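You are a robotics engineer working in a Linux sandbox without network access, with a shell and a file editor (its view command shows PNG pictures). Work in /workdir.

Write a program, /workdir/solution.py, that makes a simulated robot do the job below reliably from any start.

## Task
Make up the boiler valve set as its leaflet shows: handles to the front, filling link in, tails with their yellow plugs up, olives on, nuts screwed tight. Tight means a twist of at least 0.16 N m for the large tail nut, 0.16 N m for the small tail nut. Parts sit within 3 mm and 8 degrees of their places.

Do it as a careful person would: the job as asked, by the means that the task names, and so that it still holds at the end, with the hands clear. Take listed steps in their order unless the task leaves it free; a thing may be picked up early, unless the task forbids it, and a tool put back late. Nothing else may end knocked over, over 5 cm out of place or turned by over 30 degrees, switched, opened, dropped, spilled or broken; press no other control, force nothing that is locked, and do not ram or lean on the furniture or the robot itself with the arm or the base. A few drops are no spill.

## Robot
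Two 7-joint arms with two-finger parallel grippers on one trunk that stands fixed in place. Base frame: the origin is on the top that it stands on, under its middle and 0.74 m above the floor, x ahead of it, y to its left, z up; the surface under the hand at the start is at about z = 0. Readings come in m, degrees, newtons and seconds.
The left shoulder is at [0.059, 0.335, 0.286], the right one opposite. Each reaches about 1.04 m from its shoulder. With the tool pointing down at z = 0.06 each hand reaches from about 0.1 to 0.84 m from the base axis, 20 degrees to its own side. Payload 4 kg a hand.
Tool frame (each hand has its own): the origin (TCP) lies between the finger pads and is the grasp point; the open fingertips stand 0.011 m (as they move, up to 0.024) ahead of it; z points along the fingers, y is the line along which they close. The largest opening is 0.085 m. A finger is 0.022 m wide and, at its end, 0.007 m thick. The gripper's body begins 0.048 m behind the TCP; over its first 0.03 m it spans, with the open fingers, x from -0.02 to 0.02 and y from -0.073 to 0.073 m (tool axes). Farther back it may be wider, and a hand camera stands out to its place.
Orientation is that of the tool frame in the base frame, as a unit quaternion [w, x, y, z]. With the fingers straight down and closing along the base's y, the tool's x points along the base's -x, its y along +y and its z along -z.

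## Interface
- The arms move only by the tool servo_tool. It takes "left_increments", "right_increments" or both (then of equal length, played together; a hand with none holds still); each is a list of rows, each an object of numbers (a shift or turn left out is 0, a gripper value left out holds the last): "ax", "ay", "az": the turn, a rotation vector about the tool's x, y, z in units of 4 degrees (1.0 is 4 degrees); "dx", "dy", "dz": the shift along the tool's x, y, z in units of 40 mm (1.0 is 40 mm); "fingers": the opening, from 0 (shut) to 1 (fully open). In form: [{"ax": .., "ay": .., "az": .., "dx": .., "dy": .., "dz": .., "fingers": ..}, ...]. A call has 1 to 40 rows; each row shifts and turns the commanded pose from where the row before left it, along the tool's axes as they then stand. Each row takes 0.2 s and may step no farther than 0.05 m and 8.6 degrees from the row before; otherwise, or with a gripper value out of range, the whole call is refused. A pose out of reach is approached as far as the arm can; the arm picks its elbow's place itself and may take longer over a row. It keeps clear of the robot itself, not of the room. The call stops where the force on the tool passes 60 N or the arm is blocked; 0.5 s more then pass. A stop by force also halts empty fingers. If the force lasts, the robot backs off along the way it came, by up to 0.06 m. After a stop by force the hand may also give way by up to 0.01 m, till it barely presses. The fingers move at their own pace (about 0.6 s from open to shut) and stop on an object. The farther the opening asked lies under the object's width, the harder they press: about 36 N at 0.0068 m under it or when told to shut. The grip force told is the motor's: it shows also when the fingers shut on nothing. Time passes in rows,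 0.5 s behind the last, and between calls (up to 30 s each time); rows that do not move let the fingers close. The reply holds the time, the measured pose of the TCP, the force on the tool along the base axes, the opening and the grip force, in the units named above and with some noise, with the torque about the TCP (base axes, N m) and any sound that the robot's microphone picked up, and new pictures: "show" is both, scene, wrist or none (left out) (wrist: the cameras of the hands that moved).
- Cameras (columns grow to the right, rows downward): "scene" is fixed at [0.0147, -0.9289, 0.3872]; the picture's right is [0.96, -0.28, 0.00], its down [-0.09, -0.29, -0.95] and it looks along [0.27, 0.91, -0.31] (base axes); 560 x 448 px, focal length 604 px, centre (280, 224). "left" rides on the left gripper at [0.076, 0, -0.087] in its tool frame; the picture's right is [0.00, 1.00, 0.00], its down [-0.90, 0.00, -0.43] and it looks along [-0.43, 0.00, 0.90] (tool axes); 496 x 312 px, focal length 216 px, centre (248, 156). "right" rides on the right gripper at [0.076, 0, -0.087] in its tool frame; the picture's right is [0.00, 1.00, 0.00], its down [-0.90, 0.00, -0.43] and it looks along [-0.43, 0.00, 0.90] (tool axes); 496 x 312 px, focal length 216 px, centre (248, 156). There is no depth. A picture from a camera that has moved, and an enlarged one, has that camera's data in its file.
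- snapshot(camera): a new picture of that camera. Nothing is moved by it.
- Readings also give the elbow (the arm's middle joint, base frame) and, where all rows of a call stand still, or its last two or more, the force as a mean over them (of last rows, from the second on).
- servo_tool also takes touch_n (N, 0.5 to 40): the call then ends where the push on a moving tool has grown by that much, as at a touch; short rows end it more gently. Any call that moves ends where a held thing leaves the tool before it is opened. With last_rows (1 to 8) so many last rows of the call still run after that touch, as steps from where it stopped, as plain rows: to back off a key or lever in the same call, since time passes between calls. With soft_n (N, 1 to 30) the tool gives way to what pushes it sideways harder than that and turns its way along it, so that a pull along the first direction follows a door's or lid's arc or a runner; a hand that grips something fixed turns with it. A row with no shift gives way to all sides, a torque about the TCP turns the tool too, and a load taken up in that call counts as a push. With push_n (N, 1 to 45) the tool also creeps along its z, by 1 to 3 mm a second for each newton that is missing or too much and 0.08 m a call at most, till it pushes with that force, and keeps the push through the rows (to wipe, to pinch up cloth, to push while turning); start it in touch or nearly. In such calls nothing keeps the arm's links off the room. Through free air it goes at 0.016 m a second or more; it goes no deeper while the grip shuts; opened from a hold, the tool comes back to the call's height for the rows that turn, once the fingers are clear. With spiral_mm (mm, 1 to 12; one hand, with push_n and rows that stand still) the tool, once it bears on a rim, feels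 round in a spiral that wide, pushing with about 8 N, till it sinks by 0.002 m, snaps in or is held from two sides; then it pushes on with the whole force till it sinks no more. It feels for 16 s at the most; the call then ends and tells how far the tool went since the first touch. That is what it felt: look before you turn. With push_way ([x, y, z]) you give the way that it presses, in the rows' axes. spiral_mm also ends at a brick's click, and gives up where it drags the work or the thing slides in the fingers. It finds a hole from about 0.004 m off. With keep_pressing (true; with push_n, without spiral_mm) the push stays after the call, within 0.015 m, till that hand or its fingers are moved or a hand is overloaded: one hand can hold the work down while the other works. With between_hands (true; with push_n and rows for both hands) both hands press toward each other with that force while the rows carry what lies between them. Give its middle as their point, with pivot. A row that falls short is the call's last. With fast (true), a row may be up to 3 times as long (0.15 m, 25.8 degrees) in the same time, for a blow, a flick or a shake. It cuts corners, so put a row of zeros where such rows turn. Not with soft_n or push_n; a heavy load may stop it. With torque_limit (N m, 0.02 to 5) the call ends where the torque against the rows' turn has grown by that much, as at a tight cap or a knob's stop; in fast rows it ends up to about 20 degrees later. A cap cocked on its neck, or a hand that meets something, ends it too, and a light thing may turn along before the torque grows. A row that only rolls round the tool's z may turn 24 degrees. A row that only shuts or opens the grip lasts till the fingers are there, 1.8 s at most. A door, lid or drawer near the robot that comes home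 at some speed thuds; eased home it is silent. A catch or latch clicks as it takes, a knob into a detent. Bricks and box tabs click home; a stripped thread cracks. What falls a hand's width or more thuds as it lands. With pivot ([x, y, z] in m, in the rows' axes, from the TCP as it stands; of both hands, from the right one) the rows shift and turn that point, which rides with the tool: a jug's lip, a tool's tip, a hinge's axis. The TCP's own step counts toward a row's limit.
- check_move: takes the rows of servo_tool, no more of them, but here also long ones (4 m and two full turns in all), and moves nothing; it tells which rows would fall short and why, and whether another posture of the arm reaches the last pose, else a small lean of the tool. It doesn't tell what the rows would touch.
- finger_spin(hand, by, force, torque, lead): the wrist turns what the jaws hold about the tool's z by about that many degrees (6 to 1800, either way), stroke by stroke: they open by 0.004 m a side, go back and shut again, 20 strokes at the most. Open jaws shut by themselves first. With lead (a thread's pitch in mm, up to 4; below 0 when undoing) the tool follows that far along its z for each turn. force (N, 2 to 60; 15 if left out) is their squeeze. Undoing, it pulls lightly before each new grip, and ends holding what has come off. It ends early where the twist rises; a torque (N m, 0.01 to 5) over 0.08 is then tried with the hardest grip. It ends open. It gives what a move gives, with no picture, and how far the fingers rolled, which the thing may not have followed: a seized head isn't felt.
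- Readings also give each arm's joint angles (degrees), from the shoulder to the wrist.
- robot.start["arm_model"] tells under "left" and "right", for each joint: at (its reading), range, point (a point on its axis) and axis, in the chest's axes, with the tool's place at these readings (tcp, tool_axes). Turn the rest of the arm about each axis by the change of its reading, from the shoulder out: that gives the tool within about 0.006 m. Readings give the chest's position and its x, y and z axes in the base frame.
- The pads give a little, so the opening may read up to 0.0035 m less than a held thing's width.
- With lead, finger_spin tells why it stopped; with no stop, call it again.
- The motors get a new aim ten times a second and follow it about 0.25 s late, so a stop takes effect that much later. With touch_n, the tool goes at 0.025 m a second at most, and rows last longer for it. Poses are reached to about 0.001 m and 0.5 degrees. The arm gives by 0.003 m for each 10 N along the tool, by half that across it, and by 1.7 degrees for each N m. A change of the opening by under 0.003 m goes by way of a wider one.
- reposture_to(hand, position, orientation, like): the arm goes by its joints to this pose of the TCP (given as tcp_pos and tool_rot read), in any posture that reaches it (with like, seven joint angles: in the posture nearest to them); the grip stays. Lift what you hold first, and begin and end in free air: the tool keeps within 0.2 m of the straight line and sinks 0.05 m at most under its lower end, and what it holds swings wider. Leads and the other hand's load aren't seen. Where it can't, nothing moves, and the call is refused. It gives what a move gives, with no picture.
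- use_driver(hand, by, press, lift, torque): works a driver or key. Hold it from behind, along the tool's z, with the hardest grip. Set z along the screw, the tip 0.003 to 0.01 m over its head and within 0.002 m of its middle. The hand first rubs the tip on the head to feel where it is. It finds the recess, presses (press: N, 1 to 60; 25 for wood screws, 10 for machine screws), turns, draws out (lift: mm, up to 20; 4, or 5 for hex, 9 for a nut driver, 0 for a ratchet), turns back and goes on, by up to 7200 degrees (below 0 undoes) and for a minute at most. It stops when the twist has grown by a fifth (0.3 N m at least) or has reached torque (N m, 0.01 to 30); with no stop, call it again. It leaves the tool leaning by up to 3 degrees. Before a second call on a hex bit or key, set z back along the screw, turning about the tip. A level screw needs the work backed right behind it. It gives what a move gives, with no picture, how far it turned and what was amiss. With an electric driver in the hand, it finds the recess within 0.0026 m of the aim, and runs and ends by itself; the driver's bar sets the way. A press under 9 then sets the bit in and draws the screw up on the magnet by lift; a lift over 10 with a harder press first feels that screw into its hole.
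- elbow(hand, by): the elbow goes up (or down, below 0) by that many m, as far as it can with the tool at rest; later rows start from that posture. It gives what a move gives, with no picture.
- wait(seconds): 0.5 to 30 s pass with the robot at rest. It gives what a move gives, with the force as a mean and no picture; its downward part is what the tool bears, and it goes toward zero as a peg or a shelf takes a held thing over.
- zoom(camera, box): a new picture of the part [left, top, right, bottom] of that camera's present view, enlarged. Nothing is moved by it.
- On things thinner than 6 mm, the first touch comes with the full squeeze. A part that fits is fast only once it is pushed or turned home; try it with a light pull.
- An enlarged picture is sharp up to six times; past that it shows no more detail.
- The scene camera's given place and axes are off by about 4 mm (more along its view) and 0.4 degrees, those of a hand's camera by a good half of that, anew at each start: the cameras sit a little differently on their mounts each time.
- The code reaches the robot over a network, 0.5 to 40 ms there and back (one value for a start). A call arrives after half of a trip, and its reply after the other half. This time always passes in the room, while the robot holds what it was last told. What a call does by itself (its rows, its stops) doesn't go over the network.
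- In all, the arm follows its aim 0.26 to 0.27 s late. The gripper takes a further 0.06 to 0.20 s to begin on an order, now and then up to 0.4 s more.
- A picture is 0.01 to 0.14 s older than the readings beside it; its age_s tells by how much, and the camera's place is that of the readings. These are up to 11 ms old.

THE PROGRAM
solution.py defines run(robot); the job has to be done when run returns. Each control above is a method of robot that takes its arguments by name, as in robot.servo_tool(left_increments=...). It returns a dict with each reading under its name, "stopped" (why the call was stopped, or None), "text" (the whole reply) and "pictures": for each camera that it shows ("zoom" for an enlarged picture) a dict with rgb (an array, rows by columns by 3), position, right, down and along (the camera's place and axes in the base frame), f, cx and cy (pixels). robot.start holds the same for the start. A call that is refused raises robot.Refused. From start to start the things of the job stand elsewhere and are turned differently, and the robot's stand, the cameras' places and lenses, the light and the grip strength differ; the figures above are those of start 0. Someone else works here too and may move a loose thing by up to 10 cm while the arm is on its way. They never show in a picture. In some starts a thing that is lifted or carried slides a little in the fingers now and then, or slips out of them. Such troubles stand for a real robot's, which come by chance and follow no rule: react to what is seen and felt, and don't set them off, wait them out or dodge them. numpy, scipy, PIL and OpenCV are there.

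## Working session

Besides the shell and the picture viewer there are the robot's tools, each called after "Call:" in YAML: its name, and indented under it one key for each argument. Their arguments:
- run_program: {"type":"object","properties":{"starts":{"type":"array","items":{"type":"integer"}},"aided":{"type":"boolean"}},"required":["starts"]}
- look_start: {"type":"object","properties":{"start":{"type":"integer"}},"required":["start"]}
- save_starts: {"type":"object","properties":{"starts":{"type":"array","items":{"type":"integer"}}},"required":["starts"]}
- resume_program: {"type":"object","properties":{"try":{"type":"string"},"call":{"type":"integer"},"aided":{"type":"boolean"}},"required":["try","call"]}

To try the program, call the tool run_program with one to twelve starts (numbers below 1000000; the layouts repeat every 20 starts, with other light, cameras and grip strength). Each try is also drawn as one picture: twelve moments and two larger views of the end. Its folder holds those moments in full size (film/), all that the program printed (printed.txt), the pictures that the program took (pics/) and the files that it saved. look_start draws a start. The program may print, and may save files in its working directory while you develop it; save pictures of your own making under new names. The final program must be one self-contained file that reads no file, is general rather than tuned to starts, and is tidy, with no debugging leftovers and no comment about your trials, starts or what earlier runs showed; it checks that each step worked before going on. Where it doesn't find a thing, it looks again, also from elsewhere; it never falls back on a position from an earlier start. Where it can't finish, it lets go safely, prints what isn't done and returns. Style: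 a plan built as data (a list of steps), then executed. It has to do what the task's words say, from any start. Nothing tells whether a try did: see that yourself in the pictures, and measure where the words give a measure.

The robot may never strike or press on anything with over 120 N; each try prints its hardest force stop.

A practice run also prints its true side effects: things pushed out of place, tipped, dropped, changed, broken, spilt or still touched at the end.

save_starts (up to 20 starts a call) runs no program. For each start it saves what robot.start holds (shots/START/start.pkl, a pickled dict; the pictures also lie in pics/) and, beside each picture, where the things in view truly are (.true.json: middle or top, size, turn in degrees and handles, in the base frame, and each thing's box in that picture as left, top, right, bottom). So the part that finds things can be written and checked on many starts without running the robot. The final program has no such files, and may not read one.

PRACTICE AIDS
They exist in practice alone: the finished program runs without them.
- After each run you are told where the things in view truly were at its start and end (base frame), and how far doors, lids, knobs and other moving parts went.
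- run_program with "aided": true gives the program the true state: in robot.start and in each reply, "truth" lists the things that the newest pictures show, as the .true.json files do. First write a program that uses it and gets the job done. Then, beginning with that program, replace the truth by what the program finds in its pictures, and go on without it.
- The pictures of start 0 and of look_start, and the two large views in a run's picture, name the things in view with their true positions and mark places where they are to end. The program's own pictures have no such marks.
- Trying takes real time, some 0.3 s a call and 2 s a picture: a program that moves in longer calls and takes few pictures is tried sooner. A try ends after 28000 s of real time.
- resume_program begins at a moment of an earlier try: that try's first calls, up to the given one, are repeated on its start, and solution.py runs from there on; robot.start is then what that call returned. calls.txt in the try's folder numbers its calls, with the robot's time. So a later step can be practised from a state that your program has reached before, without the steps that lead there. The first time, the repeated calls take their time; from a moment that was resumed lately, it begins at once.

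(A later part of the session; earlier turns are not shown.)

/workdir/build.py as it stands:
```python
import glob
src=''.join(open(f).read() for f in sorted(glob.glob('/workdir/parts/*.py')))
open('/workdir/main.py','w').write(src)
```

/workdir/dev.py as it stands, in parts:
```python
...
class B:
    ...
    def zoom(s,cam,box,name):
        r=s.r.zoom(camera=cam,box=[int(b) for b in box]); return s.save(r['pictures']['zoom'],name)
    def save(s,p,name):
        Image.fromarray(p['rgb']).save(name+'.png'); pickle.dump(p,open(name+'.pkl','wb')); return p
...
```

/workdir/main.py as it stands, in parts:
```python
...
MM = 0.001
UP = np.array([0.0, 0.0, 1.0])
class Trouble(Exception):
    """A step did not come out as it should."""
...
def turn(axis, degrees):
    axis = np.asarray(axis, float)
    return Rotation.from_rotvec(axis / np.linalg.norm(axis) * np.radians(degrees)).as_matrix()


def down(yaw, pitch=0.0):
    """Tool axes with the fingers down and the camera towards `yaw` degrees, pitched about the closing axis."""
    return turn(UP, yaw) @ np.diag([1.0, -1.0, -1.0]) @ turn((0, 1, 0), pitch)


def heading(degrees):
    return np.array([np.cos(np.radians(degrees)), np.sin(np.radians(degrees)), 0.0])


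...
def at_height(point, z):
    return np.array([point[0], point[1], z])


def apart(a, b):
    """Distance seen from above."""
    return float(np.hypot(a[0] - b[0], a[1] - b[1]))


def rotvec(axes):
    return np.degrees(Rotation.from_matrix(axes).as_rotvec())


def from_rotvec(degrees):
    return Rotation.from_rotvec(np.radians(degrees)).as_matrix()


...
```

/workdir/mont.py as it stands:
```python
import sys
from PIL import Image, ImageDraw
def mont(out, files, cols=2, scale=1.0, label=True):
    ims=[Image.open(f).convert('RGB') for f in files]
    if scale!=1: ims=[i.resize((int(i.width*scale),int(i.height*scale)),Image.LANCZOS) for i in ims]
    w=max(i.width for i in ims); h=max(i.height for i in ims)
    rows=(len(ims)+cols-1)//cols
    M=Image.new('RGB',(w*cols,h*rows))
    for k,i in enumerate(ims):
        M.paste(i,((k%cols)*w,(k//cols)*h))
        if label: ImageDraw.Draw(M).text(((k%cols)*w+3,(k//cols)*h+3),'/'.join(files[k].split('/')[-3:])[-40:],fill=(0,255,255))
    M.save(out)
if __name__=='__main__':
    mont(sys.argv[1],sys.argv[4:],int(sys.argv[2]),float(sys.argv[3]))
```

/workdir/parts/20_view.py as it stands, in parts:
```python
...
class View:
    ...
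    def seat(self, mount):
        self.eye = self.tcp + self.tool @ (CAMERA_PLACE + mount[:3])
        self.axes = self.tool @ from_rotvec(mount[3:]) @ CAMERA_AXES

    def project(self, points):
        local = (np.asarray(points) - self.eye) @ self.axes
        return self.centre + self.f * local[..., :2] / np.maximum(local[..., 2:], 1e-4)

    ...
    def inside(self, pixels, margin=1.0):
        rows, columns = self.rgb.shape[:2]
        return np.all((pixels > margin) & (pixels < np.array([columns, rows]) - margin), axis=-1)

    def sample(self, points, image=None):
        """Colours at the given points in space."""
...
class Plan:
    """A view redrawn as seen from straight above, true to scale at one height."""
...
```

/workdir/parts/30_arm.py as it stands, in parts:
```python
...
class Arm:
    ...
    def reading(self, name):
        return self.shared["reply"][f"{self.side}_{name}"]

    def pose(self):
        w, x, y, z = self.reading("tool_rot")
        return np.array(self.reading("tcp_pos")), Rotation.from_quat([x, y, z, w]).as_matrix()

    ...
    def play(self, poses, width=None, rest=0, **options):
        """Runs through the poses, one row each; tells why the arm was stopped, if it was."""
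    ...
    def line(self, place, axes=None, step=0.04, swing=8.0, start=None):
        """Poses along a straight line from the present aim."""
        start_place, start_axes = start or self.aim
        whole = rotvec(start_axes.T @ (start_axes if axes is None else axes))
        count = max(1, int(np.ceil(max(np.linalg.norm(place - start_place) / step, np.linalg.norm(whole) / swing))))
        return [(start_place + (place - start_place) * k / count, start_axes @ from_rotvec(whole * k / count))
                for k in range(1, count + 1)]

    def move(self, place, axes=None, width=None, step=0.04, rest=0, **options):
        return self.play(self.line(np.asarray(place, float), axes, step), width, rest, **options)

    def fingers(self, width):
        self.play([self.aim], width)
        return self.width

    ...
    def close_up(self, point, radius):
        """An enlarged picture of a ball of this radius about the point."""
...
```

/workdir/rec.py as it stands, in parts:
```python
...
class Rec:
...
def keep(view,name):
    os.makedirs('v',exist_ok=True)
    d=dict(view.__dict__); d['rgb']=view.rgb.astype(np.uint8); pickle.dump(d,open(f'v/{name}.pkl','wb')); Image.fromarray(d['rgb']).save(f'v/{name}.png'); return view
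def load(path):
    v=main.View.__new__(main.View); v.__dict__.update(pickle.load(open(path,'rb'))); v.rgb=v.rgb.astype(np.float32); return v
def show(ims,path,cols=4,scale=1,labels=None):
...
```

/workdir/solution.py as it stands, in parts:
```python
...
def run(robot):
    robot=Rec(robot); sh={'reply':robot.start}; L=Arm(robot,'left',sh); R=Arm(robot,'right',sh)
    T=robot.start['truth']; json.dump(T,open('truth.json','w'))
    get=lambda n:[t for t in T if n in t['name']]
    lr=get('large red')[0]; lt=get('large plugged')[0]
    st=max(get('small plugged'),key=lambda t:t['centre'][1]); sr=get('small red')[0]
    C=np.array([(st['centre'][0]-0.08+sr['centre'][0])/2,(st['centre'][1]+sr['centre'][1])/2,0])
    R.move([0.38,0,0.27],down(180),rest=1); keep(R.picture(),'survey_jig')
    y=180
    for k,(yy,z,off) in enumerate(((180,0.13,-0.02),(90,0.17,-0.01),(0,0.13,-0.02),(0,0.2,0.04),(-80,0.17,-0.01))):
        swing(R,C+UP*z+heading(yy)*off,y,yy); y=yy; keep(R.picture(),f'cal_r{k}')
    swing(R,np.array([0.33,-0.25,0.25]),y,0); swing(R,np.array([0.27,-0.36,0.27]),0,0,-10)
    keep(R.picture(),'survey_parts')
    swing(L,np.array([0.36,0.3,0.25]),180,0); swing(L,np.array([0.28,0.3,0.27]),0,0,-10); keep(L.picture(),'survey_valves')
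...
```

View /workdir/tmp/m.png

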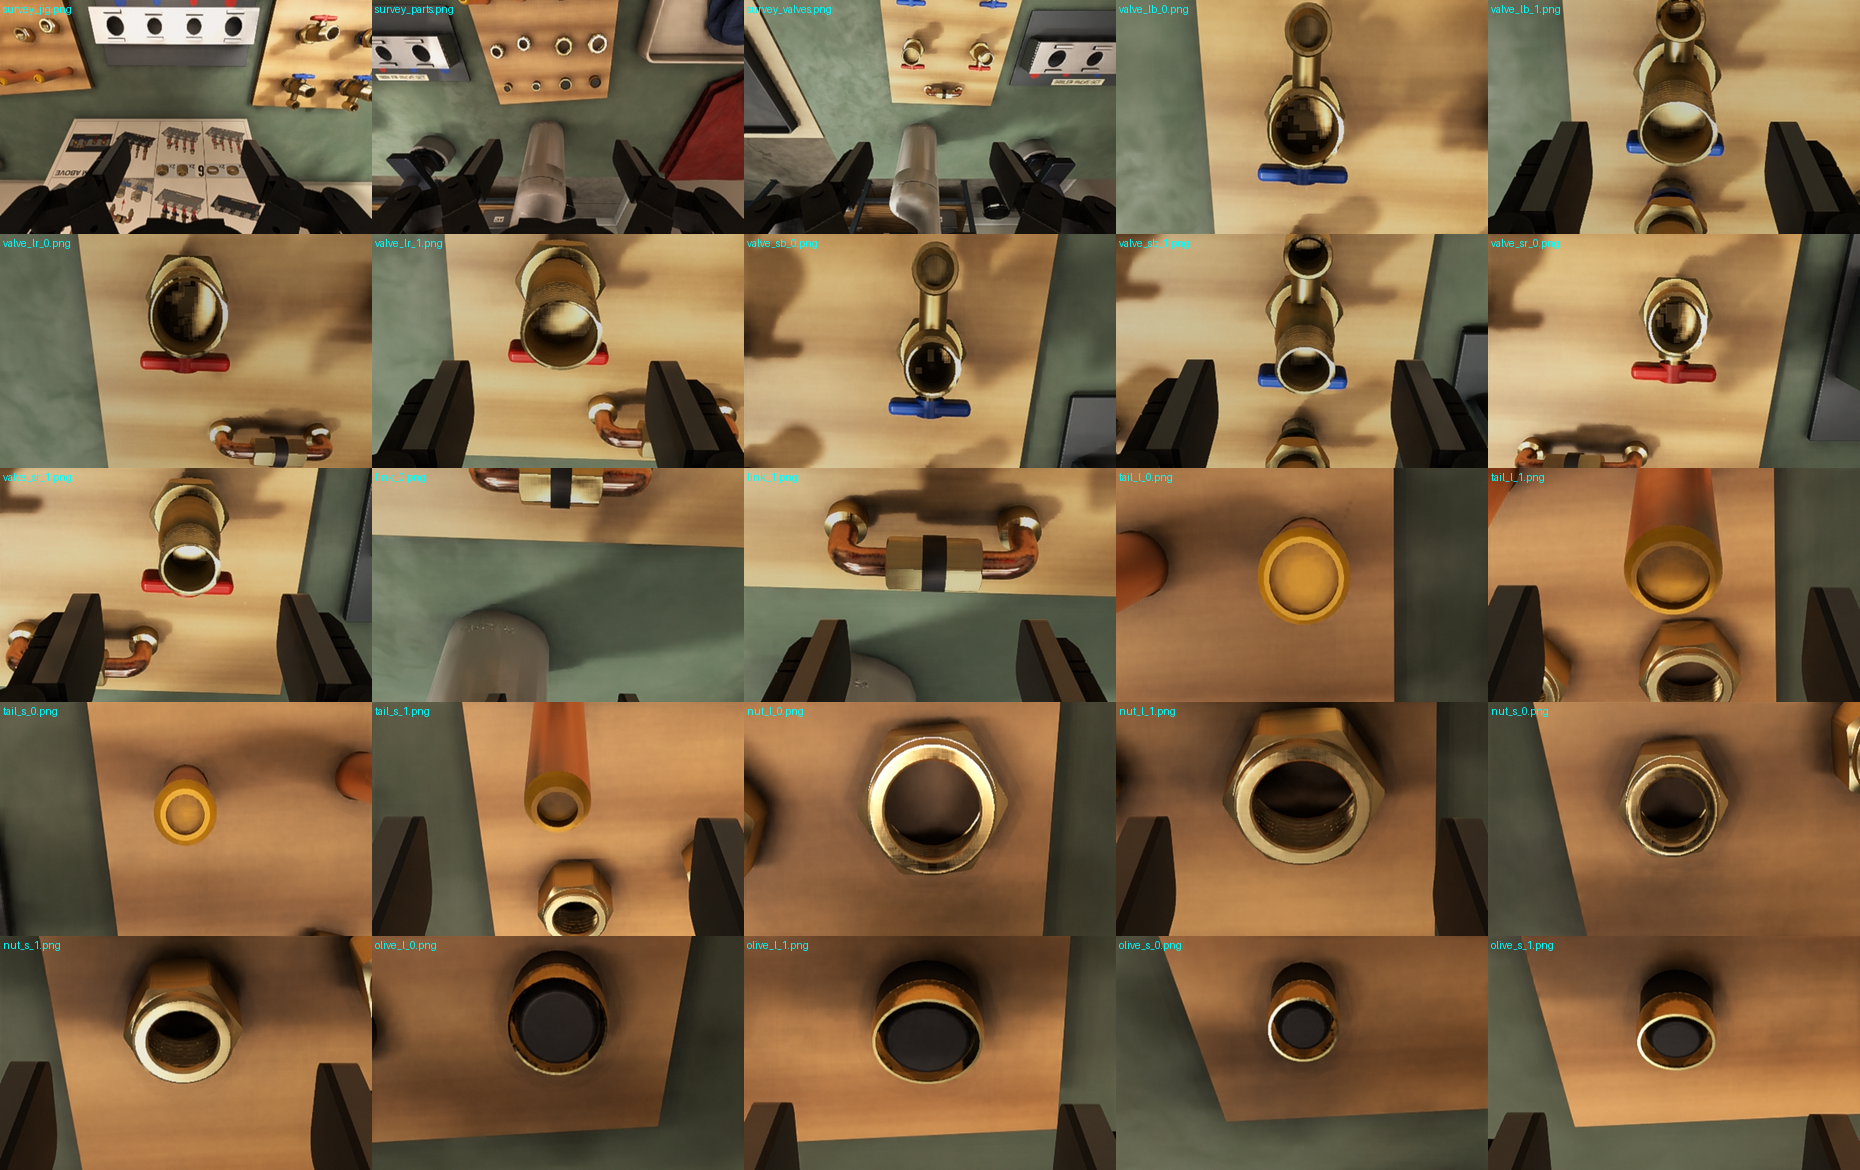

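```bash
cd /workdir; cat >> parts/20_view.py <<'EOF'

    def rings(self, radius, blur=1.0):
        """For each place, how well a circle of this radius about it follows edges."""
        edges = edge_field(self.rgb, blur) * self.seen[..., None]
        reach = int(radius / self.step) + 4
        along, across = np.mgrid[-reach:reach + 1, -reach:reach + 1]
        weight = np.exp(-0.5 * ((np.hypot(along, across) - radius / self.step) / 0.7) ** 2)
        twice = 2 * np.arctan2(along, across)
        parts = (cv2.filter2D(edges[..., k], -1, (weight * wave(twice) / weight.sum()).astype(np.float32),
                              borderType=cv2.BORDER_CONSTANT) for k, wave in enumerate((np.cos, np.sin)))
        return sum(parts)

    def peaks(self, score, least, spacing):
        """Local bests of a score map, best first, as (place, score)."""
        best = (score == maximum_filter(score, 2 * int(spacing / self.step) + 1)) & (score > least)
        return sorted(zip(self.points[best], score[best].tolist()), key=lambda found: -found[1])


def edge_field(rgb, blur):
    """Edge direction (as twice its angle), with a strength that levels off so that glints do not rule."""
    smooth = cv2.GaussianBlur(np.sqrt(np.maximum(rgb, 0) + 8), (0, 0), blur)
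    du, dv = (cv2.Scharr(smooth, cv2.CV_32F, *order) * blur / 32 for order in ((1, 0), (0, 1)))
    strength = (du * du + dv * dv).sum(-1)
    twice = np.stack([(du * du - dv * dv).sum(-1), 2 * (du * dv).sum(-1)], axis=-1)
    return (twice / (np.sqrt(strength + 0.01) * (np.sqrt(strength) + 0.5))[..., None]).astype(np.float32)


class Outline:
    """Points on a part's edges with the edges' directions, in the part's own frame."""

    def __init__(self, points, ways):
        self.points, self.ways = np.asarray(points, float), np.asarray(ways, float)

    def __add__(self, other):
        return Outline(np.r_[self.points, other.points], np.r_[self.ways, other.ways])

    def only(self, keep):
        return Outline(self.points[keep], self.ways[keep])


def circle(radius, z=0.0, middle=(0.0, 0.0), count=60):
    angles = np.linspace(0, 2 * np.pi, count, endpoint=False)
    cos, sin = np.cos(angles), np.sin(angles)
    return Outline(np.c_[middle[0] + radius * cos, middle[1] + radius * sin, z + 0 * cos], np.c_[-sin, cos, 0 * cos])


def stroke(start, end, count=12):
    start, end = np.asarray(start, float), np.asarray(end, float)
    way = (end - start) / np.linalg.norm(end - start)
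    return Outline(np.linspace(start, end, count), np.tile(way, (count, 1)))


def agreement(view, edges, points, ways):
    """How well the picture's edges run along the given ones, point by point."""
    pixels = view.project(points)
    way = view.project(points + ways * 0.2 * MM) - pixels
    twice = 2 * np.arctan2(way[..., 0], -way[..., 1])
    grid = (pixels - 0.5).astype(np.float32).reshape(-1, pixels.shape[-2], 2)
    found = cv2.remap(edges, grid[..., 0], grid[..., 1], cv2.INTER_LINEAR).reshape(pixels.shape)
    return found[..., 0] * np.cos(twice) + found[..., 1] * np.sin(twice)


def match(view, outline, pose_of, spans, finest=0.03):
    """Fits an outline to a view, from coarse to fine.

    pose_of turns rows of parameters, scaled so that 1 moves the outline by about a millimetre, into
    places and axes. The search covers +-spans. Gives the best parameters and their score (0 to 1).
    """
    spans = np.asarray(spans, float)
    best = np.zeros((1, len(spans)))
    pixel = np.linalg.norm(pose_of(best)[0][0] - view.eye) / view.f / MM
    step = max(0.3, (np.prod(2 * spans) / 6000) ** (1 / len(spans)))
    offsets = [np.arange(-np.ceil(span / step), np.ceil(span / step) + 1) for span in spans]
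    blur = None
    while True:
        if blur != (blur := max(1.0, 0.6 * step / pixel)):
            edges = edge_field(view.rgb, blur)
        grid = np.stack(np.meshgrid(*offsets), axis=-1).reshape(-1, len(spans))
        trials = (best[:, None] + grid * step).reshape(-1, len(spans))
        places, axes = pose_of(trials)
        axes = np.swapaxes(axes, -1, -2)
        scores = agreement(view, edges, places[:, None] + outline.points @ axes, outline.ways @ axes
                           + np.zeros((len(trials), 1, 3))).mean(-1)
        order = np.argsort(-scores)
        if step < finest:
            return trials[order[0]], float(scores[order[0]])
        best = trials[order[:1]]
        for trial in trials[order[:300]]:
            if len(best) < (5 if step > 0.2 else 1) and np.abs(best - trial).max(1).min() > 2.5 * step:
                best = np.r_[best, [trial]]
        step, offsets = step / 2, [np.arange(-2, 3)] * len(spans)


def match_level(view, outline, place, reach, yaw=0.0):
    """Where an upright part of known height and turn stands, and how sure that is."""
    def pose_of(rows):
        return place + np.c_[rows, np.zeros(len(rows))] * MM, turn(UP, yaw)

    shift, score = match(view, outline, pose_of, [reach / MM] * 2)
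    return place + np.r_[shift, 0] * MM, score
EOF
cat > parts/40_jig.py <<'EOF'


# ---------------------------------------------------------------- the jig

JIG_TOP = 0.050
HOLE_PITCH = 0.066
HOLE_RADII = (0.0146, 0.0126, 0.0126, 0.0146)


@dataclass
class Jig:
    """`yaw` points from the jig's front to its back; its holes count from the left."""
    middle: np.ndarray
    yaw: float

    def hole(self, number):
        return self.middle + heading(self.yaw + 90) * (1.5 - number) * HOLE_PITCH


def spot_jig(view):
    """The jig by its row of four round holes, or None."""
    plan = Plan(view, at_height(view.eye, JIG_TOP), (0.25, 0.3), 1.25 * MM)
    maps = {radius: np.minimum(plan.rings(radius), 0.5) for radius in set(HOLE_RADII)}
    best, found = 0.0, None
    for yaw in np.arange(-45, 45, 0.5):
        total = 0
        for number, radius in enumerate(HOLE_RADII):
            dx, dy = Jig(np.zeros(3), yaw).hole(number)[:2] / plan.step
            total = total + cv2.warpAffine(maps[radius], np.array([[1, 0, -dy], [0, 1, -dx]]), maps[radius].shape[::-1])
        if total.max() > best:
            best, found = total.max(), Jig(plan.points.reshape(-1, 3)[total.argmax()], yaw)
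    return found if best > 1.1 else None


def hole_middle(view, place, radius):
    """The pixel at the middle of one of the jig's holes, from its dark-to-light rim; None if it is hidden."""
    spokes = circle(1.0, count=72).points
    grey = np.sqrt(view.rgb.mean(-1) + 8)
    fit = np.r_[place[:2], radius]
    for span in (6 * MM, 3 * MM, 2 * MM):
        steps = np.linspace(-span, span, 81)
        points = at_height(fit, JIG_TOP) + spokes[:, None] * (fit[2] + steps)[:, None]
        rise = gaussian_filter1d(view.sample(points, grey), 0.25 * MM / (steps[1] - steps[0]), axis=1, order=1)
        usable = view.inside(view.project(points)).all(1) & (rise.max(1) > 0.3 * np.median(rise.max(1)))
        if usable.sum() < 60:
            return None
        rim = points[np.arange(len(points)), rise.argmax(1)][usable, :2]
        result = least_squares(lambda v: (np.linalg.norm(rim - v[:2], axis=1) - v[2]) / MM, fit,
                               loss="cauchy", f_scale=0.2, x_scale=MM)
        fit = result.x
    if np.mean(np.abs(result.fun) < 0.45) < 0.8 or abs(fit[2] - radius) > 1.2 * MM:
        return None
    return view.project(at_height(fit, JIG_TOP))


def calibrate(views, jig):
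    """Finds the camera's seat on the hand and the jig's place together, from views of the jig from all sides."""
    def jig_of(values):
        return Jig(np.r_[values[6:8], JIG_TOP], values[8])

    def misfit(values):
        for view in views:
            view.seat(values[:6])
        errors = [(view.project(jig_of(values).hole(number)) - pixel) / 0.15 for view, number, pixel in sightings]
        return np.r_[np.ravel(errors), values[:3] / (3 * MM), values[3:6] / 0.5]

    values = np.r_[np.zeros(6), jig.middle[:2], jig.yaw]
    for _ in range(2):
        sightings = [(view, number, hole_middle(view, jig_of(values).hole(number), radius))
                     for view in views for number, radius in enumerate(HOLE_RADII)]
        sightings = [sighting for sighting in sightings if sighting[2] is not None]
        if len(sightings) < 2 * len(views):
            raise Trouble("the jig's holes cannot be made out")
        result = least_squares(misfit, values, loss="soft_l1", x_scale=[MM] * 3 + [0.3] * 3 + [MM, MM, 0.3])
        values = result.x
        misfit(values)
    return values[:6], jig_of(values), (len(sightings), np.sqrt(np.mean(result.fun[:-6] ** 2)) * 0.15)
EOF
python3 build.py; cat > t1.py <<'EOF'
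from main import *; from rec import *
import json,time
np.set_printoptions(precision=2,suppress=True,linewidth=170)
D='runs/008_start0/'
t=time.time(); jig=spot_jig(load(D+'v/survey_jig.pkl')); print(jig,time.time()-t)
mount={}
for h in 'rl':
    V=[load(D+f'v/cal_{h}{k}.pkl') for k in range(5)]
    m,j,e=calibrate(V,jig); print(m[:3]*1000,m[3:],j.middle*1000,j.yaw,e); mount[h]=m
pickle.dump((mount,j),open('cal0.pkl','wb'))
T=json.load(open(D+'truth.json'))
get=lambda *n:[t for t in T if all(k in t['name'] for k in n)][0]
ims=[]
for tag,t,z,r0 in (('valve_lr',get('large red'),0.092,0.0125),('valve_sr',get('small red'),0.092,0.009),('valve_lb',get('large blue'),0.092,0.0125),('valve_sb',get('small blue'),0.092,0.009),
   ('tail_l',get('large plug'),0.097,0.009),('tail_s',get('small plug'),0.097,0.006),('nut_l',get('large','nut'),0.0355,0.0115),('nut_s',get('small','nut'),0.0355,0.008),('olive_l',get('large','olive'),0.032,0.0115),('olive_s',get('small','olive'),0.032,0.008)):
    for k in (0,1):
        v=load(D+f'v/{tag}_{k}.pkl'); v.seat(mount['l' if 'valve' in tag else 'r'])
        c=at_height(t['centre'],z)+[{'valve_lr':0.004,'valve_sr':0.004,'valve_lb':-0.008,'valve_sb':-0.009}.get(tag,0),0,0]
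        best=max((match_level(v,circle(r),c,0.004)+(r,) for r in r0+np.arange(-0.002,0.0021,0.0004)),key=lambda b:b[1]); c=best[0]
        E=edge_field(v.rgb,1.0); rs=np.arange(0.003,0.019,0.00005); s=np.array([agreement(v,E,c+circle(r).points,circle(r).ways).mean() for r in rs])
        pk=[(round(rs[i]*1000,2),round(s[i],2)) for i in range(1,len(s)-1) if s[i]>s[i-1] and s[i]>=s[i+1] and s[i]>0.3]
        print(tag,k,c*1000,'r',round(best[2]*1000,1),' '.join('%.2f:%.2f'%p for p in pk))
        ims.append(Plan(v,c,0.02,0.000125).rgb)
show(ims,'tmp/m.png',5)
EOF
python3 t1.py
```

```text
Jig(middle=array([ 0.28, -0.02,  0.05]), yaw=np.float64(-2.0)) 1.3802564144134521
[-0.99 -0.06 -2.71] [ 0.18  0.07 -0.32] [284.79 -20.08  50.  ] 0.010783946697522672 (16, np.float64(0.10537580886699162))
[-3.   -0.73  3.56] [ 0.19  0.03 -0.01] [284.9  -20.15  50.  ] -0.03631365382968743 (17, np.float64(0.09821020632073366))
valve_lr 0 [299.28 330.13  92.  ] r 12.1 12.00:0.74 13.10:0.47 13.60:0.57
valve_lr 1 [299.01 330.17  92.  ] r 12.1 11.95:0.74 12.85:0.53
valve_sr 0 [295.29 215.3   92.  ] r 8.6 8.50:0.77 9.45:0.56 10.35:0.48 11.35:0.34 11.50:0.35
valve_sr 1 [295.2  215.07  92.  ] r 8.6 8.50:0.83 9.55:0.63
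valve_lb 0 [389.19 327.04  92.  ] r 11.7 11.70:0.73 13.30:0.58
valve_lb 1 [389.45 327.53  92.  ] r 12.5 12.45:0.77 13.20:0.44
valve_sb 0 [385.24 211.96  92.  ] r 8.6 8.50:0.76 9.55:0.54 10.55:0.49
valve_sb 1 [385.47 212.6   92.  ] r 9.0 8.95:0.79
tail_l 0 [ 377.91 -426.17   97.  ] r 7.8 6.80:0.34 7.40:0.42 7.95:0.74 9.20:0.73 10.55:0.46
tail_l 1 [ 377.66 -426.02   97.  ] r 7.8 7.95:0.69 9.20:0.52
tail_s 0 [ 363.93 -240.49   97.  ] r 4.4 3.45:0.34 4.00:0.41 4.45:0.76 5.70:0.74 7.15:0.53
tail_s 1 [ 363.61 -240.64   97.  ] r 4.4 4.45:0.74 5.70:0.53
nut_l 0 [ 298.17 -431.93   35.5 ] r 11.5 11.35:0.75 14.30:0.69 15.00:0.63 15.60:0.47
nut_l 1 [ 297.59 -432.11   35.5 ] r 11.5 11.60:0.77 14.40:0.56
nut_s 0 [ 284.11 -246.51   35.5 ] r 10.0 7.70:0.61 8.20:0.55 9.85:0.81 10.50:0.76 11.05:0.43 11.60:0.36 12.10:0.33
nut_s 1 [ 283.61 -246.47   35.5 ] r 8.0 8.15:0.87 10.45:0.81
olive_l 0 [ 223.88 -437.76   32.  ] r 11.5 8.55:0.59 8.85:0.60 11.50:0.77
olive_l 1 [ 223.04 -437.55   32.  ] r 11.1 8.65:0.41 9.00:0.45 9.15:0.45 11.20:0.86 11.90:0.65
olive_s 0 [ 209.09 -252.22   32.  ] r 7.6 5.10:0.42 5.50:0.44 7.70:0.81 8.50:0.73
olive_s 1 [ 209.13 -252.24   32.  ] r 7.6 5.05:0.38 5.75:0.31 6.05:0.31 7.70:0.88 8.45:0.78
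```

View /workdir/tmp/m.png

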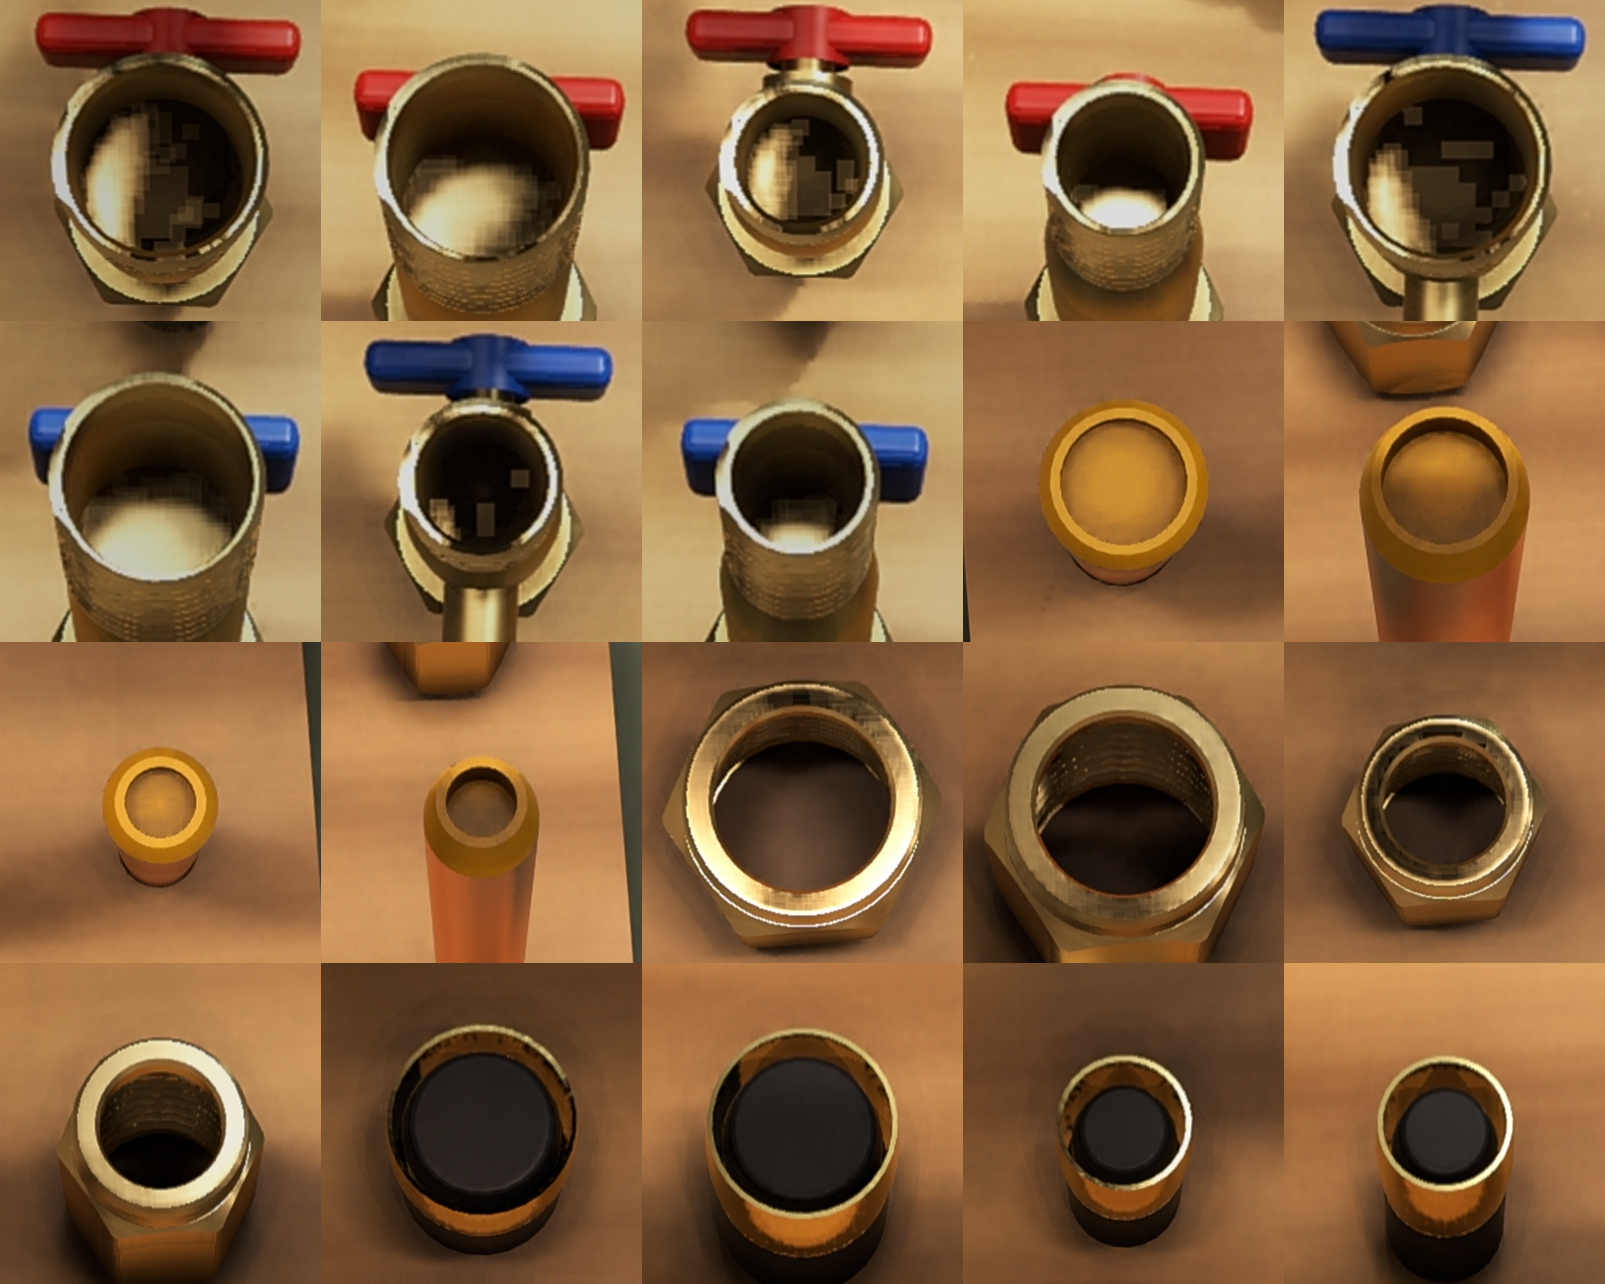

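```bash
cd /workdir
cat >> parts/30_arm.py <<'EOF'

    def settle(self, place, axes, within=0.3 * MM, tries=6):
        """Goes to the pose and trims the aim until the hand really stands there, as seen from above."""
        self.move(place, axes, rest=1)
        for _ in range(tries):
            tcp, held = self.pose()
            lean = rotvec(axes @ held.T)
            if apart(place, tcp) < within and np.linalg.norm(lean) < 0.35:
                break
            self.play([(self.aim[0] + 0.6 * (place - tcp), from_rotvec(0.6 * lean) @ self.aim[1])])
EOF
python3 build.py
cat > exp.py <<'EOF'
import sys; sys.path.insert(0,'/workdir')
from main import *
from rec import *
import json
np.set_printoptions(precision=2,suppress=True,linewidth=170)
def swing(a,p,y0,y1,pitch=0):
    n=max(1,int(np.ceil(abs(y1-y0)/90))); p0=a.aim[0]; poses=[]; s=a.aim
    for i in range(1,n+1):
        poses+=a.line(p0+(p-p0)*i/n,down(y0+(y1-y0)*i/n,pitch*i/n),start=s); s=poses[-1]
    a.play(poses,rest=1)
def setup(robot):
    robot=Rec(robot); sh={'reply':robot.start}; L=Arm(robot,'left',sh); R=Arm(robot,'right',sh)
    m,jig=pickle.load(open('/workdir/cal0.pkl','rb')); L.mount=m['l']; R.mount=m['r']
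    return robot,L,R,jig
def rings(*rs,z=0,middle=(0,0)):
    o=circle(rs[0]*MM,z,middle)
    for r in rs[1:]: o=o+circle(r*MM,z,middle)
    return o
def over(a,p,R,z=0.2,**k):
    a.move(at_height(a.aim[0],max(z,a.aim[0][2]))); a.move(at_height(p,z),R,**k)
def say(a,tag,ref=None):
    p,R=a.pose(); print(tag,(p-(0 if ref is None else ref))*1000,'F',a.reading('force'),'T',a.reading('ft_torque'),'w',a.width*1000,a.shared['reply']['stopped'] or '')
def side(robot,P,half,name):
    p=robot.start['pictures'].get('scene') or pickle.load(open('/workdir/shots/0/start.pkl','rb'))['pictures']['scene']
    d=P-p['position']; u=p['cx']+p['f']*(d@p['right'])/(d@p['along']); v=p['cy']+p['f']*(d@p['down'])/(d@p['along'])
    r=robot.zoom(camera='scene',box=[int(u-half),int(v-half*0.8),int(u+half),int(v+half*0.8)]); Image.fromarray(r['pictures']['zoom']['rgb']).save(name+'.png')
EOF
cat > solution.py <<'EOF'
import sys; sys.path.insert(0,'/workdir')
from exp import *
def run(robot):
    robot,L,R,jig=setup(robot)
    swing(R,np.array([0.35,-0.3,0.27]),180,0)
    swing(L,np.array([0.36,0.3,0.25]),180,0)
    V=[((0.3894,0.3273),1,3),((0.3853,0.2122),0,2),((0.2952,0.2152),0,1),((0.2991,0.3301),1,0)]
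    for xy,large,n in V:
        c=np.r_[xy,0.092]; o=rings(12,12.95) if large else rings(8.5,9.5); G=down(-1.7)
        over(L,c,G,0.16,width=0.05); L.move(c+UP*0.035,rest=1)
        c,s=match_level(keep(L.close_up(c,0.04),f'pick{n}'),o,c,0.004); print('valve',n,c*1000,s)
        g=c-UP*0.004
        L.settle(g,G); say(L,'at',g); L.fingers(0); say(L,'shut',g)
        p,A=L.pose(); rel=A.T@(c-p); keep(L.close_up(c,0.04),f'held{n}')
        L.move(L.aim[0]+UP*0.025,step=0.01); say(L,'up',g+UP*0.025)
        G2=down(jig.yaw); rel[1]=0
        seat=jig.hole(n)+UP*0.054-G2@rel
        over(L,seat,G2,0.215); L.settle(seat+UP*0.038,G2); say(L,'hover',seat)
        keep(L.close_up(L.tcp+L.axes@rel,0.04),f'hover{n}')
        for h in (0.025,0.018,0.012,0.006,-0.006):
            st=L.move(at_height(L.aim[0],seat[2]+h),step=0.003,touch_n=8); say(L,'down',seat)
            if st: break
        L.fingers(0.045); say(L,'open',seat); L.move(at_height(L.aim[0],0.14),rest=1)
        v=keep(L.close_up(jig.hole(n)+UP*0.054,0.04),f'placed{n}')
        print('  seen',match_level(v,o,jig.hole(n)+UP*0.054,0.004),jig.hole(n))
    over(L,np.array([0.3,0.2,0]),down(0),0.25)
    side(robot,jig.middle+UP*0.03,70,'s1')
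EOF
```

```text
(no output)
```

Call:
run_program:
  starts: [0]
  aided: true

```text
start 0: the program ran to its end; ended at 140 s after 136 calls; force stops 0; side effects: none; picture: runs/009_start0/film.png
truly, at the start (base frame, m): large red-handled valve middle [0.294, 0.33, 0.049], turned -92.0 degrees; large plugged copper tail middle [0.378, -0.426, 0.051], turned -86.0 degrees; large tail olive middle [0.223, -0.438, 0.028], turned -86.0 degrees; small red-handled valve middle [0.29, 0.215, 0.049], turned -92.0 degrees; small plugged copper tail middle [0.364, -0.241, 0.051], turned -86.0 degrees; small tail olive middle [0.209, -0.252, 0.029], turned -86.0 degrees; small blue-handled valve middle [0.394, 0.212, 0.049], turned -92.0 degrees; small plugged copper tail middle [0.369, -0.302, 0.051], turned -86.0 degrees; small tail olive middle [0.214, -0.314, 0.029], turned -86.0 degrees; large blue-handled valve middle [0.397, 0.327, 0.049], turned -92.0 degrees; large plugged copper tail middle [0.373, -0.364, 0.051], turned -86.0 degrees; large tail olive middle [0.219, -0.376, 0.028], turned -86.0 degrees; filling link middle [0.212, 0.273, 0.029], turned -92.0 degrees; large tail nut middle [0.298, -0.432, 0.026], turned -86.0 degrees; small tail nut middle [0.284, -0.247, 0.026], turned -86.0 degrees; small tail nut middle [0.298, -0.298, 0.026], turned 77.0 degrees
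truly, at the end (base frame, m): large red-handled valve middle [0.28, 0.079, 0.06], turned -90.0 degrees; large plugged copper tail middle [0.378, -0.426, 0.051], turned -86.0 degrees; large tail olive middle [0.223, -0.438, 0.028], turned -86.0 degrees; small red-handled valve middle [0.28, 0.012, 0.06], turned -90.0 degrees; small plugged copper tail middle [0.364, -0.241, 0.051], turned -86.0 degrees; small tail olive middle [0.209, -0.252, 0.029], turned -86.0 degrees; small blue-handled valve middle [0.294, -0.053, 0.06], turned -90.0 degrees; small plugged copper tail middle [0.369, -0.302, 0.051], turned -86.0 degrees; small tail olive middle [0.214, -0.314, 0.029], turned -86.0 degrees; large blue-handled valve middle [0.397, 0.327, 0.049], turned -93.0 degrees; large plugged copper tail middle [0.373, -0.364, 0.051], turned -86.0 degrees; large tail olive middle [0.219, -0.376, 0.028], turned -86.0 degrees; filling link middle [0.212, 0.273, 0.029], turned -92.0 degrees; large tail nut middle [0.298, -0.432, 0.026], turned -86.0 degrees; small tail nut middle [0.284, -0.247, 0.026], turned -86.0 degrees; small tail nut middle [0.298, -0.298, 0.026], turned 77.0 degrees
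000000002 stopped in row 5 (left hand): the force on the tool changed by as much as was asked; the commanded pose now lies on the row's line, as far along as the tool got
open [ 0.24 -0.05 -0.6 ] F [0.5, 0.6, -0.3] T [-0.04, -0.02, -0.01] w 45.1 
  seen (array([ 0.29, -0.05,  0.1 ]), 0.7834314120376784) [ 0.28 -0.05  0.05]
valve 1 [295.09 214.94  92.  ] 0.7070058755810646
at [ 0.01  0.16 -0.1 ] F [-0.2, -0.1, 0.6] T [0.01, -0.01, -0.01] w 50.3 
shut [0.11 0.16 0.  ] F [-0.2, -0.5, -0.7] T [-0.03, -0.02, 0.02] w 23.0 
up [-0.19 -0.04  0.2 ] F [0.9, -0.2, -1.8] T [-0.05, -0.01, -0.01] w 23.0 
hover [-0.02  0.05 38.8 ] F [-0.6, -1.3, -1.6] T [-0.02, -0.05, -0.01] w 23.0 
down [ 0.38 -0.25 24.1 ] F [-0.3, 0.7, -0.8] T [-0.03, 0.02, -0.03] w 23.0 
down [ 0.38 -0.05 17.7 ] F [0.4, 0.1, -1.2] T [0.01, -0.02, 0.0] w 23.0 
down [ 0.38 -0.55 11.1 ] F [-0.1, -0.2, -2.3] T [0.01, -0.01, 0.03] w 23.0 
down [-0.52 -0.45  5.6 ] F [-0.1, 0.7, -1.4] T [0.02, -0.01, 0.03] w 23.0 
down [ 0.08 -0.55 -1.  ] F [-0.2, 0.1, -0.2] T [0.02, -0.02, -0.02] w 23.0 stopped in row 5 (left hand): the force on the tool changed by as much as was asked; the commanded pose now lies on the row's line, as far along as the tool got
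open [ 0.08 -0.65 -1.1 ] F [0.3, 0.0, 1.4] T [0.0, -0.01, -0.02] w 45.1 
  seen (array([0.29, 0.01, 0.1 ]), 0.7614564171019019) [0.28 0.01 0.05]
valve 0 [298.99 330.08  92.  ] 0.6396040134152429
at [ 0.01 -0.28  1.  ] F [-0.1, 0.0, 0.6] T [0.0, 0.01, -0.04] w 50.0 
shut [ 0.11 -0.28  0.9 ] F [-0.4, -0.3, 0.3] T [-0.03, -0.05, -0.02] w 26.200000000000003 
up [ 0.11 -0.08  0.3 ] F [0.2, -0.8, -2.3] T [-0.02, 0.0, 0.04] w 26.200000000000003 
hover [-0.01  0.25 37.8 ] F [-0.1, 0.2, -3.2] T [-0.02, 0.0, 0.0] w 26.200000000000003 
down [ 0.09 -0.15 25.4 ] F [0.3, -0.2, -2.8] T [-0.02, 0.0, 0.0] w 26.200000000000003 
down [-0.41  1.15 18.6 ] F [-0.4, 0.9, -2.9] T [-0.02, 0.01, -0.02] w 26.200000000000003 
down [-0.11  0.65 11.9 ] F [-0.8, -0.7, -2.9] T [-0.03, -0.02, -0.05] w 26.200000000000003 
down [-0.01  0.15  5.5 ] F [-1.8, 0.3, -3.1] T [-0.02, 0.04, -0.02] w 26.200000000000003 
down [-0.01  0.25 -0.8 ] F [-1.3, -0.2, -0.9] T [-0.01, 0.01, 0.03] w 26.200000000000003 stopped in row 5 (left hand): the force on the tool changed by as much as was asked; the commanded pose now lies on the row's line, as far along as the tool got
open [ 0.19  0.15 -0.7 ] F [-0.1, 0.1, -0.3] T [0.01, 0.01, -0.04] w 45.6 
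  seen (array([0.29, 0.08, 0.1 ]), 0.7228503124306996) [0.28 0.08 0.05]
```

```bash
cd /workdir/runs/009_start0; head -22 printed.txt | cut -c1-170; sed -n 4,16p log.txt | cut -c1-260; python3 /workdir/mont.py /workdir/tmp/m.png 4 0.8 v/pick3.png v/held3.png v/hover3.png v/placed3.png v/pick2.png v/held2.png v/hover2.png v/placed2.png s1.png
```

```text
valve 3 [389.12 326.81  92.  ] 0.6317448559787696
at [-0.42  0.19  0.1 ] F [-0.2, -0.2, 0.0] T [-0.03, -0.04, 0.0] w 50.5 
shut [-0.32 -0.01  0.2 ] F [0.6, -1.4, -0.6] T [-0.05, 0.0, 0.0] w 26.1 
up [-0.32 -0.11  0.1 ] F [0.6, 0.0, -2.8] T [-0.01, 0.01, 0.0] w 26.1 
hover [-0.22 -0.15 37.9 ] F [0.7, 0.0, 0.2] T [0.01, 0.0, 0.01] w 0.2 
down [-0.02 -0.45 25.7 ] F [0.5, 0.0, 0.5] T [0.0, -0.03, -0.01] w 0.2 
down [ 0.18 -0.75 18.  ] F [-0.4, 0.1, 0.8] T [0.0, 0.06, 0.0] w 0.2 
down [-0.02 -0.45 12.  ] F [-0.1, 0.3, 0.4] T [0.01, 0.03, 0.01] w 0.2 
down [ 0.08 -0.85  6.4 ] F [-0.3, -0.1, 0.2] T [0.0, 0.0, 0.0] w 0.2 
down [-0.12 -0.05 -5.8 ] F [0.0, 0.1, -0.2] T [-0.02, 0.01, 0.01] w 0.2 
open [-0.12 -0.05 -5.6 ] F [-1.0, -0.2, -0.3] T [0.01, 0.02, 0.02] w 45.6 
  seen (array([ 0.28, -0.12,  0.1 ]), 0.09794977582659335) [ 0.28 -0.12  0.05]
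valve 2 [385.   211.73  92.  ] 0.7320027225615615
at [0.   0.37 0.2 ] F [0.8, 0.0, 0.6] T [-0.02, -0.01, -0.02] w 50.4 
shut [0.   0.47 0.1 ] F [0.1, -0.1, -0.9] T [0.01, -0.01, -0.03] w 23.400000000000002 
up [ 0.3   0.07 -0.7 ] F [-0.1, -0.3, -2.5] T [0.01, 0.02, -0.02] w 23.400000000000002 
hover [ 0.14 -0.55 37.3 ] F [0.3, 0.6, -1.7] T [0.0, -0.05, 0.03] w 23.400000000000002 
down [ 0.34  0.55 25.3 ] F [-0.5, 0.7, -2.2] T [0.0, 0.03, 0.02] w 23.400000000000002 
down [ 0.44  0.35 18.  ] F [0.0, -0.4, -2.3] T [0.01, 0.01, 0.01] w 23.400000000000002 
down [ 0.34  0.35 12.  ] F [0.1, 0.2, -2.9] T [-0.03, 0.02, 0.01] w 23.400000000000002 
down [0.44 0.15 6.2 ] F [-0.6, 0.0, -2.1] T [0.02, 0.01, 0.02] w 23.400000000000002 
down [ 0.14  0.25 -0.7 ] F [0.6, -0.2, -2.4] T [-0.02, -0.02, 0.0] w 23.400000000000002 stopped in row 5 (left hand): the force on the tool changed by as much as was aske
#4 13.1 servo_ l n3  p[389.5, 328.7, 160.8] q[0.002, 1.0, -0.016, 0.0] F[0.7, -1.2, -1.2] T[0.02, 0.03, -0.02] w50.5 g0.1 J[1, 15, 2, 120, -1, 45, 3]  
#5 14.0 servo_ l n2  p[389.6, 328.4, 127.7] q[0.001, 1.0, -0.016, 0.002] F[-0.2, 0.3, -0.4] T[-0.01, 0.02, 0.02] w50.5 g0.0 J[1, 19, 2, 123, -1, 38, 3]  
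#6 14.8 servo_ l n1  p[389.6, 328.4, 127.9] q[0.001, 1.0, -0.016, 0.002] F[-0.1, 0.5, -0.8] T[0.01, 0.04, 0.01] w50.5 g0.1 J[1, 19, 2, 123, -1, 38, 3]  
#7 zoom {'camera': 'left', 'box': [152, 116, 350, 240]}
#8 16.0 servo_ l n2  p[389.0, 327.3, 88.8] q[0.0, 1.0, -0.016, -0.001] F[0.5, -0.1, 0.0] T[0.01, 0.04, -0.02] w50.5 g0.2 J[1, 24, 1, 126, -1, 30, 3]  
#9 16.8 servo_ l n1  p[388.9, 327.2, 87.7] q[0.0, 1.0, -0.015, -0.001] F[-0.6, -0.1, -0.3] T[0.01, 0.01, -0.03] w50.5 g0.0 J[1, 24, 1, 126, -1, 30, 3]  
#10 17.5 servo_ l n1  p[390.1, 327.0, 88.7] q[0.0, 1.0, -0.016, -0.001] F[-0.8, -0.4, 0.4] T[-0.02, 0.0, 0.02] w50.5 g0.0 J[1, 24, 1, 126, -1, 30, 3]  
#11 18.3 servo_ l n1  p[388.7, 326.4, 87.5] q[0.0, 1.0, -0.016, -0.001] F[0.7, -0.4, -0.6] T[0.02, 0.03, 0.03] w50.5 g0.0 J[2, 24, 1, 126, -1, 30, 2]  
#12 19.1 servo_ l n1  p[389.5, 327.6, 88.9] q[0.001, 1.0, -0.012, 0.003] F[-0.2, 0.0, 0.0] T[-0.01, 0.03, 0.0] w50.5 g0.1 J[1, 24, 1, 126, -1, 30, 3]  
#13 19.8 servo_ l n1  p[388.9, 326.2, 87.6] q[0.0, 1.0, -0.013, 0.002] F[-1.0, 0.3, 0.8] T[-0.02, -0.01, 0.01] w50.5 g0.1 J[1, 24, 1, 126, -1, 30, 2]  
#14 20.6 servo_ l n1  p[388.7, 327.0, 88.1] q[0.0, 1.0, -0.016, -0.001] F[-0.2, -0.2, 0.0] T[-0.03, -0.04, 0.0] w50.5 g0.0 J[1, 24, 1, 126, -1, 30, 3]  
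#15 22.3 servo_ l n1  p[388.8, 326.8, 88.2] q[0.001, 1.0, -0.016, 0.0] F[0.6, -1.4, -0.6] T[-0.05, 0.0, 0.0] w26.1 g35.8 J[1, 24, 1, 126, -1, 30, 3]  
#16 23.0 servo_ l n1  p[388.8, 326.8, 88.2] q[0.001, 1.0, -0.016, 0.0] F[0.1, -0.2, -0.2] T[-0.04, -0.02, 0.01] w26.1 g35.5 J[1, 24, 1, 126, -1, 30, 3]  
```

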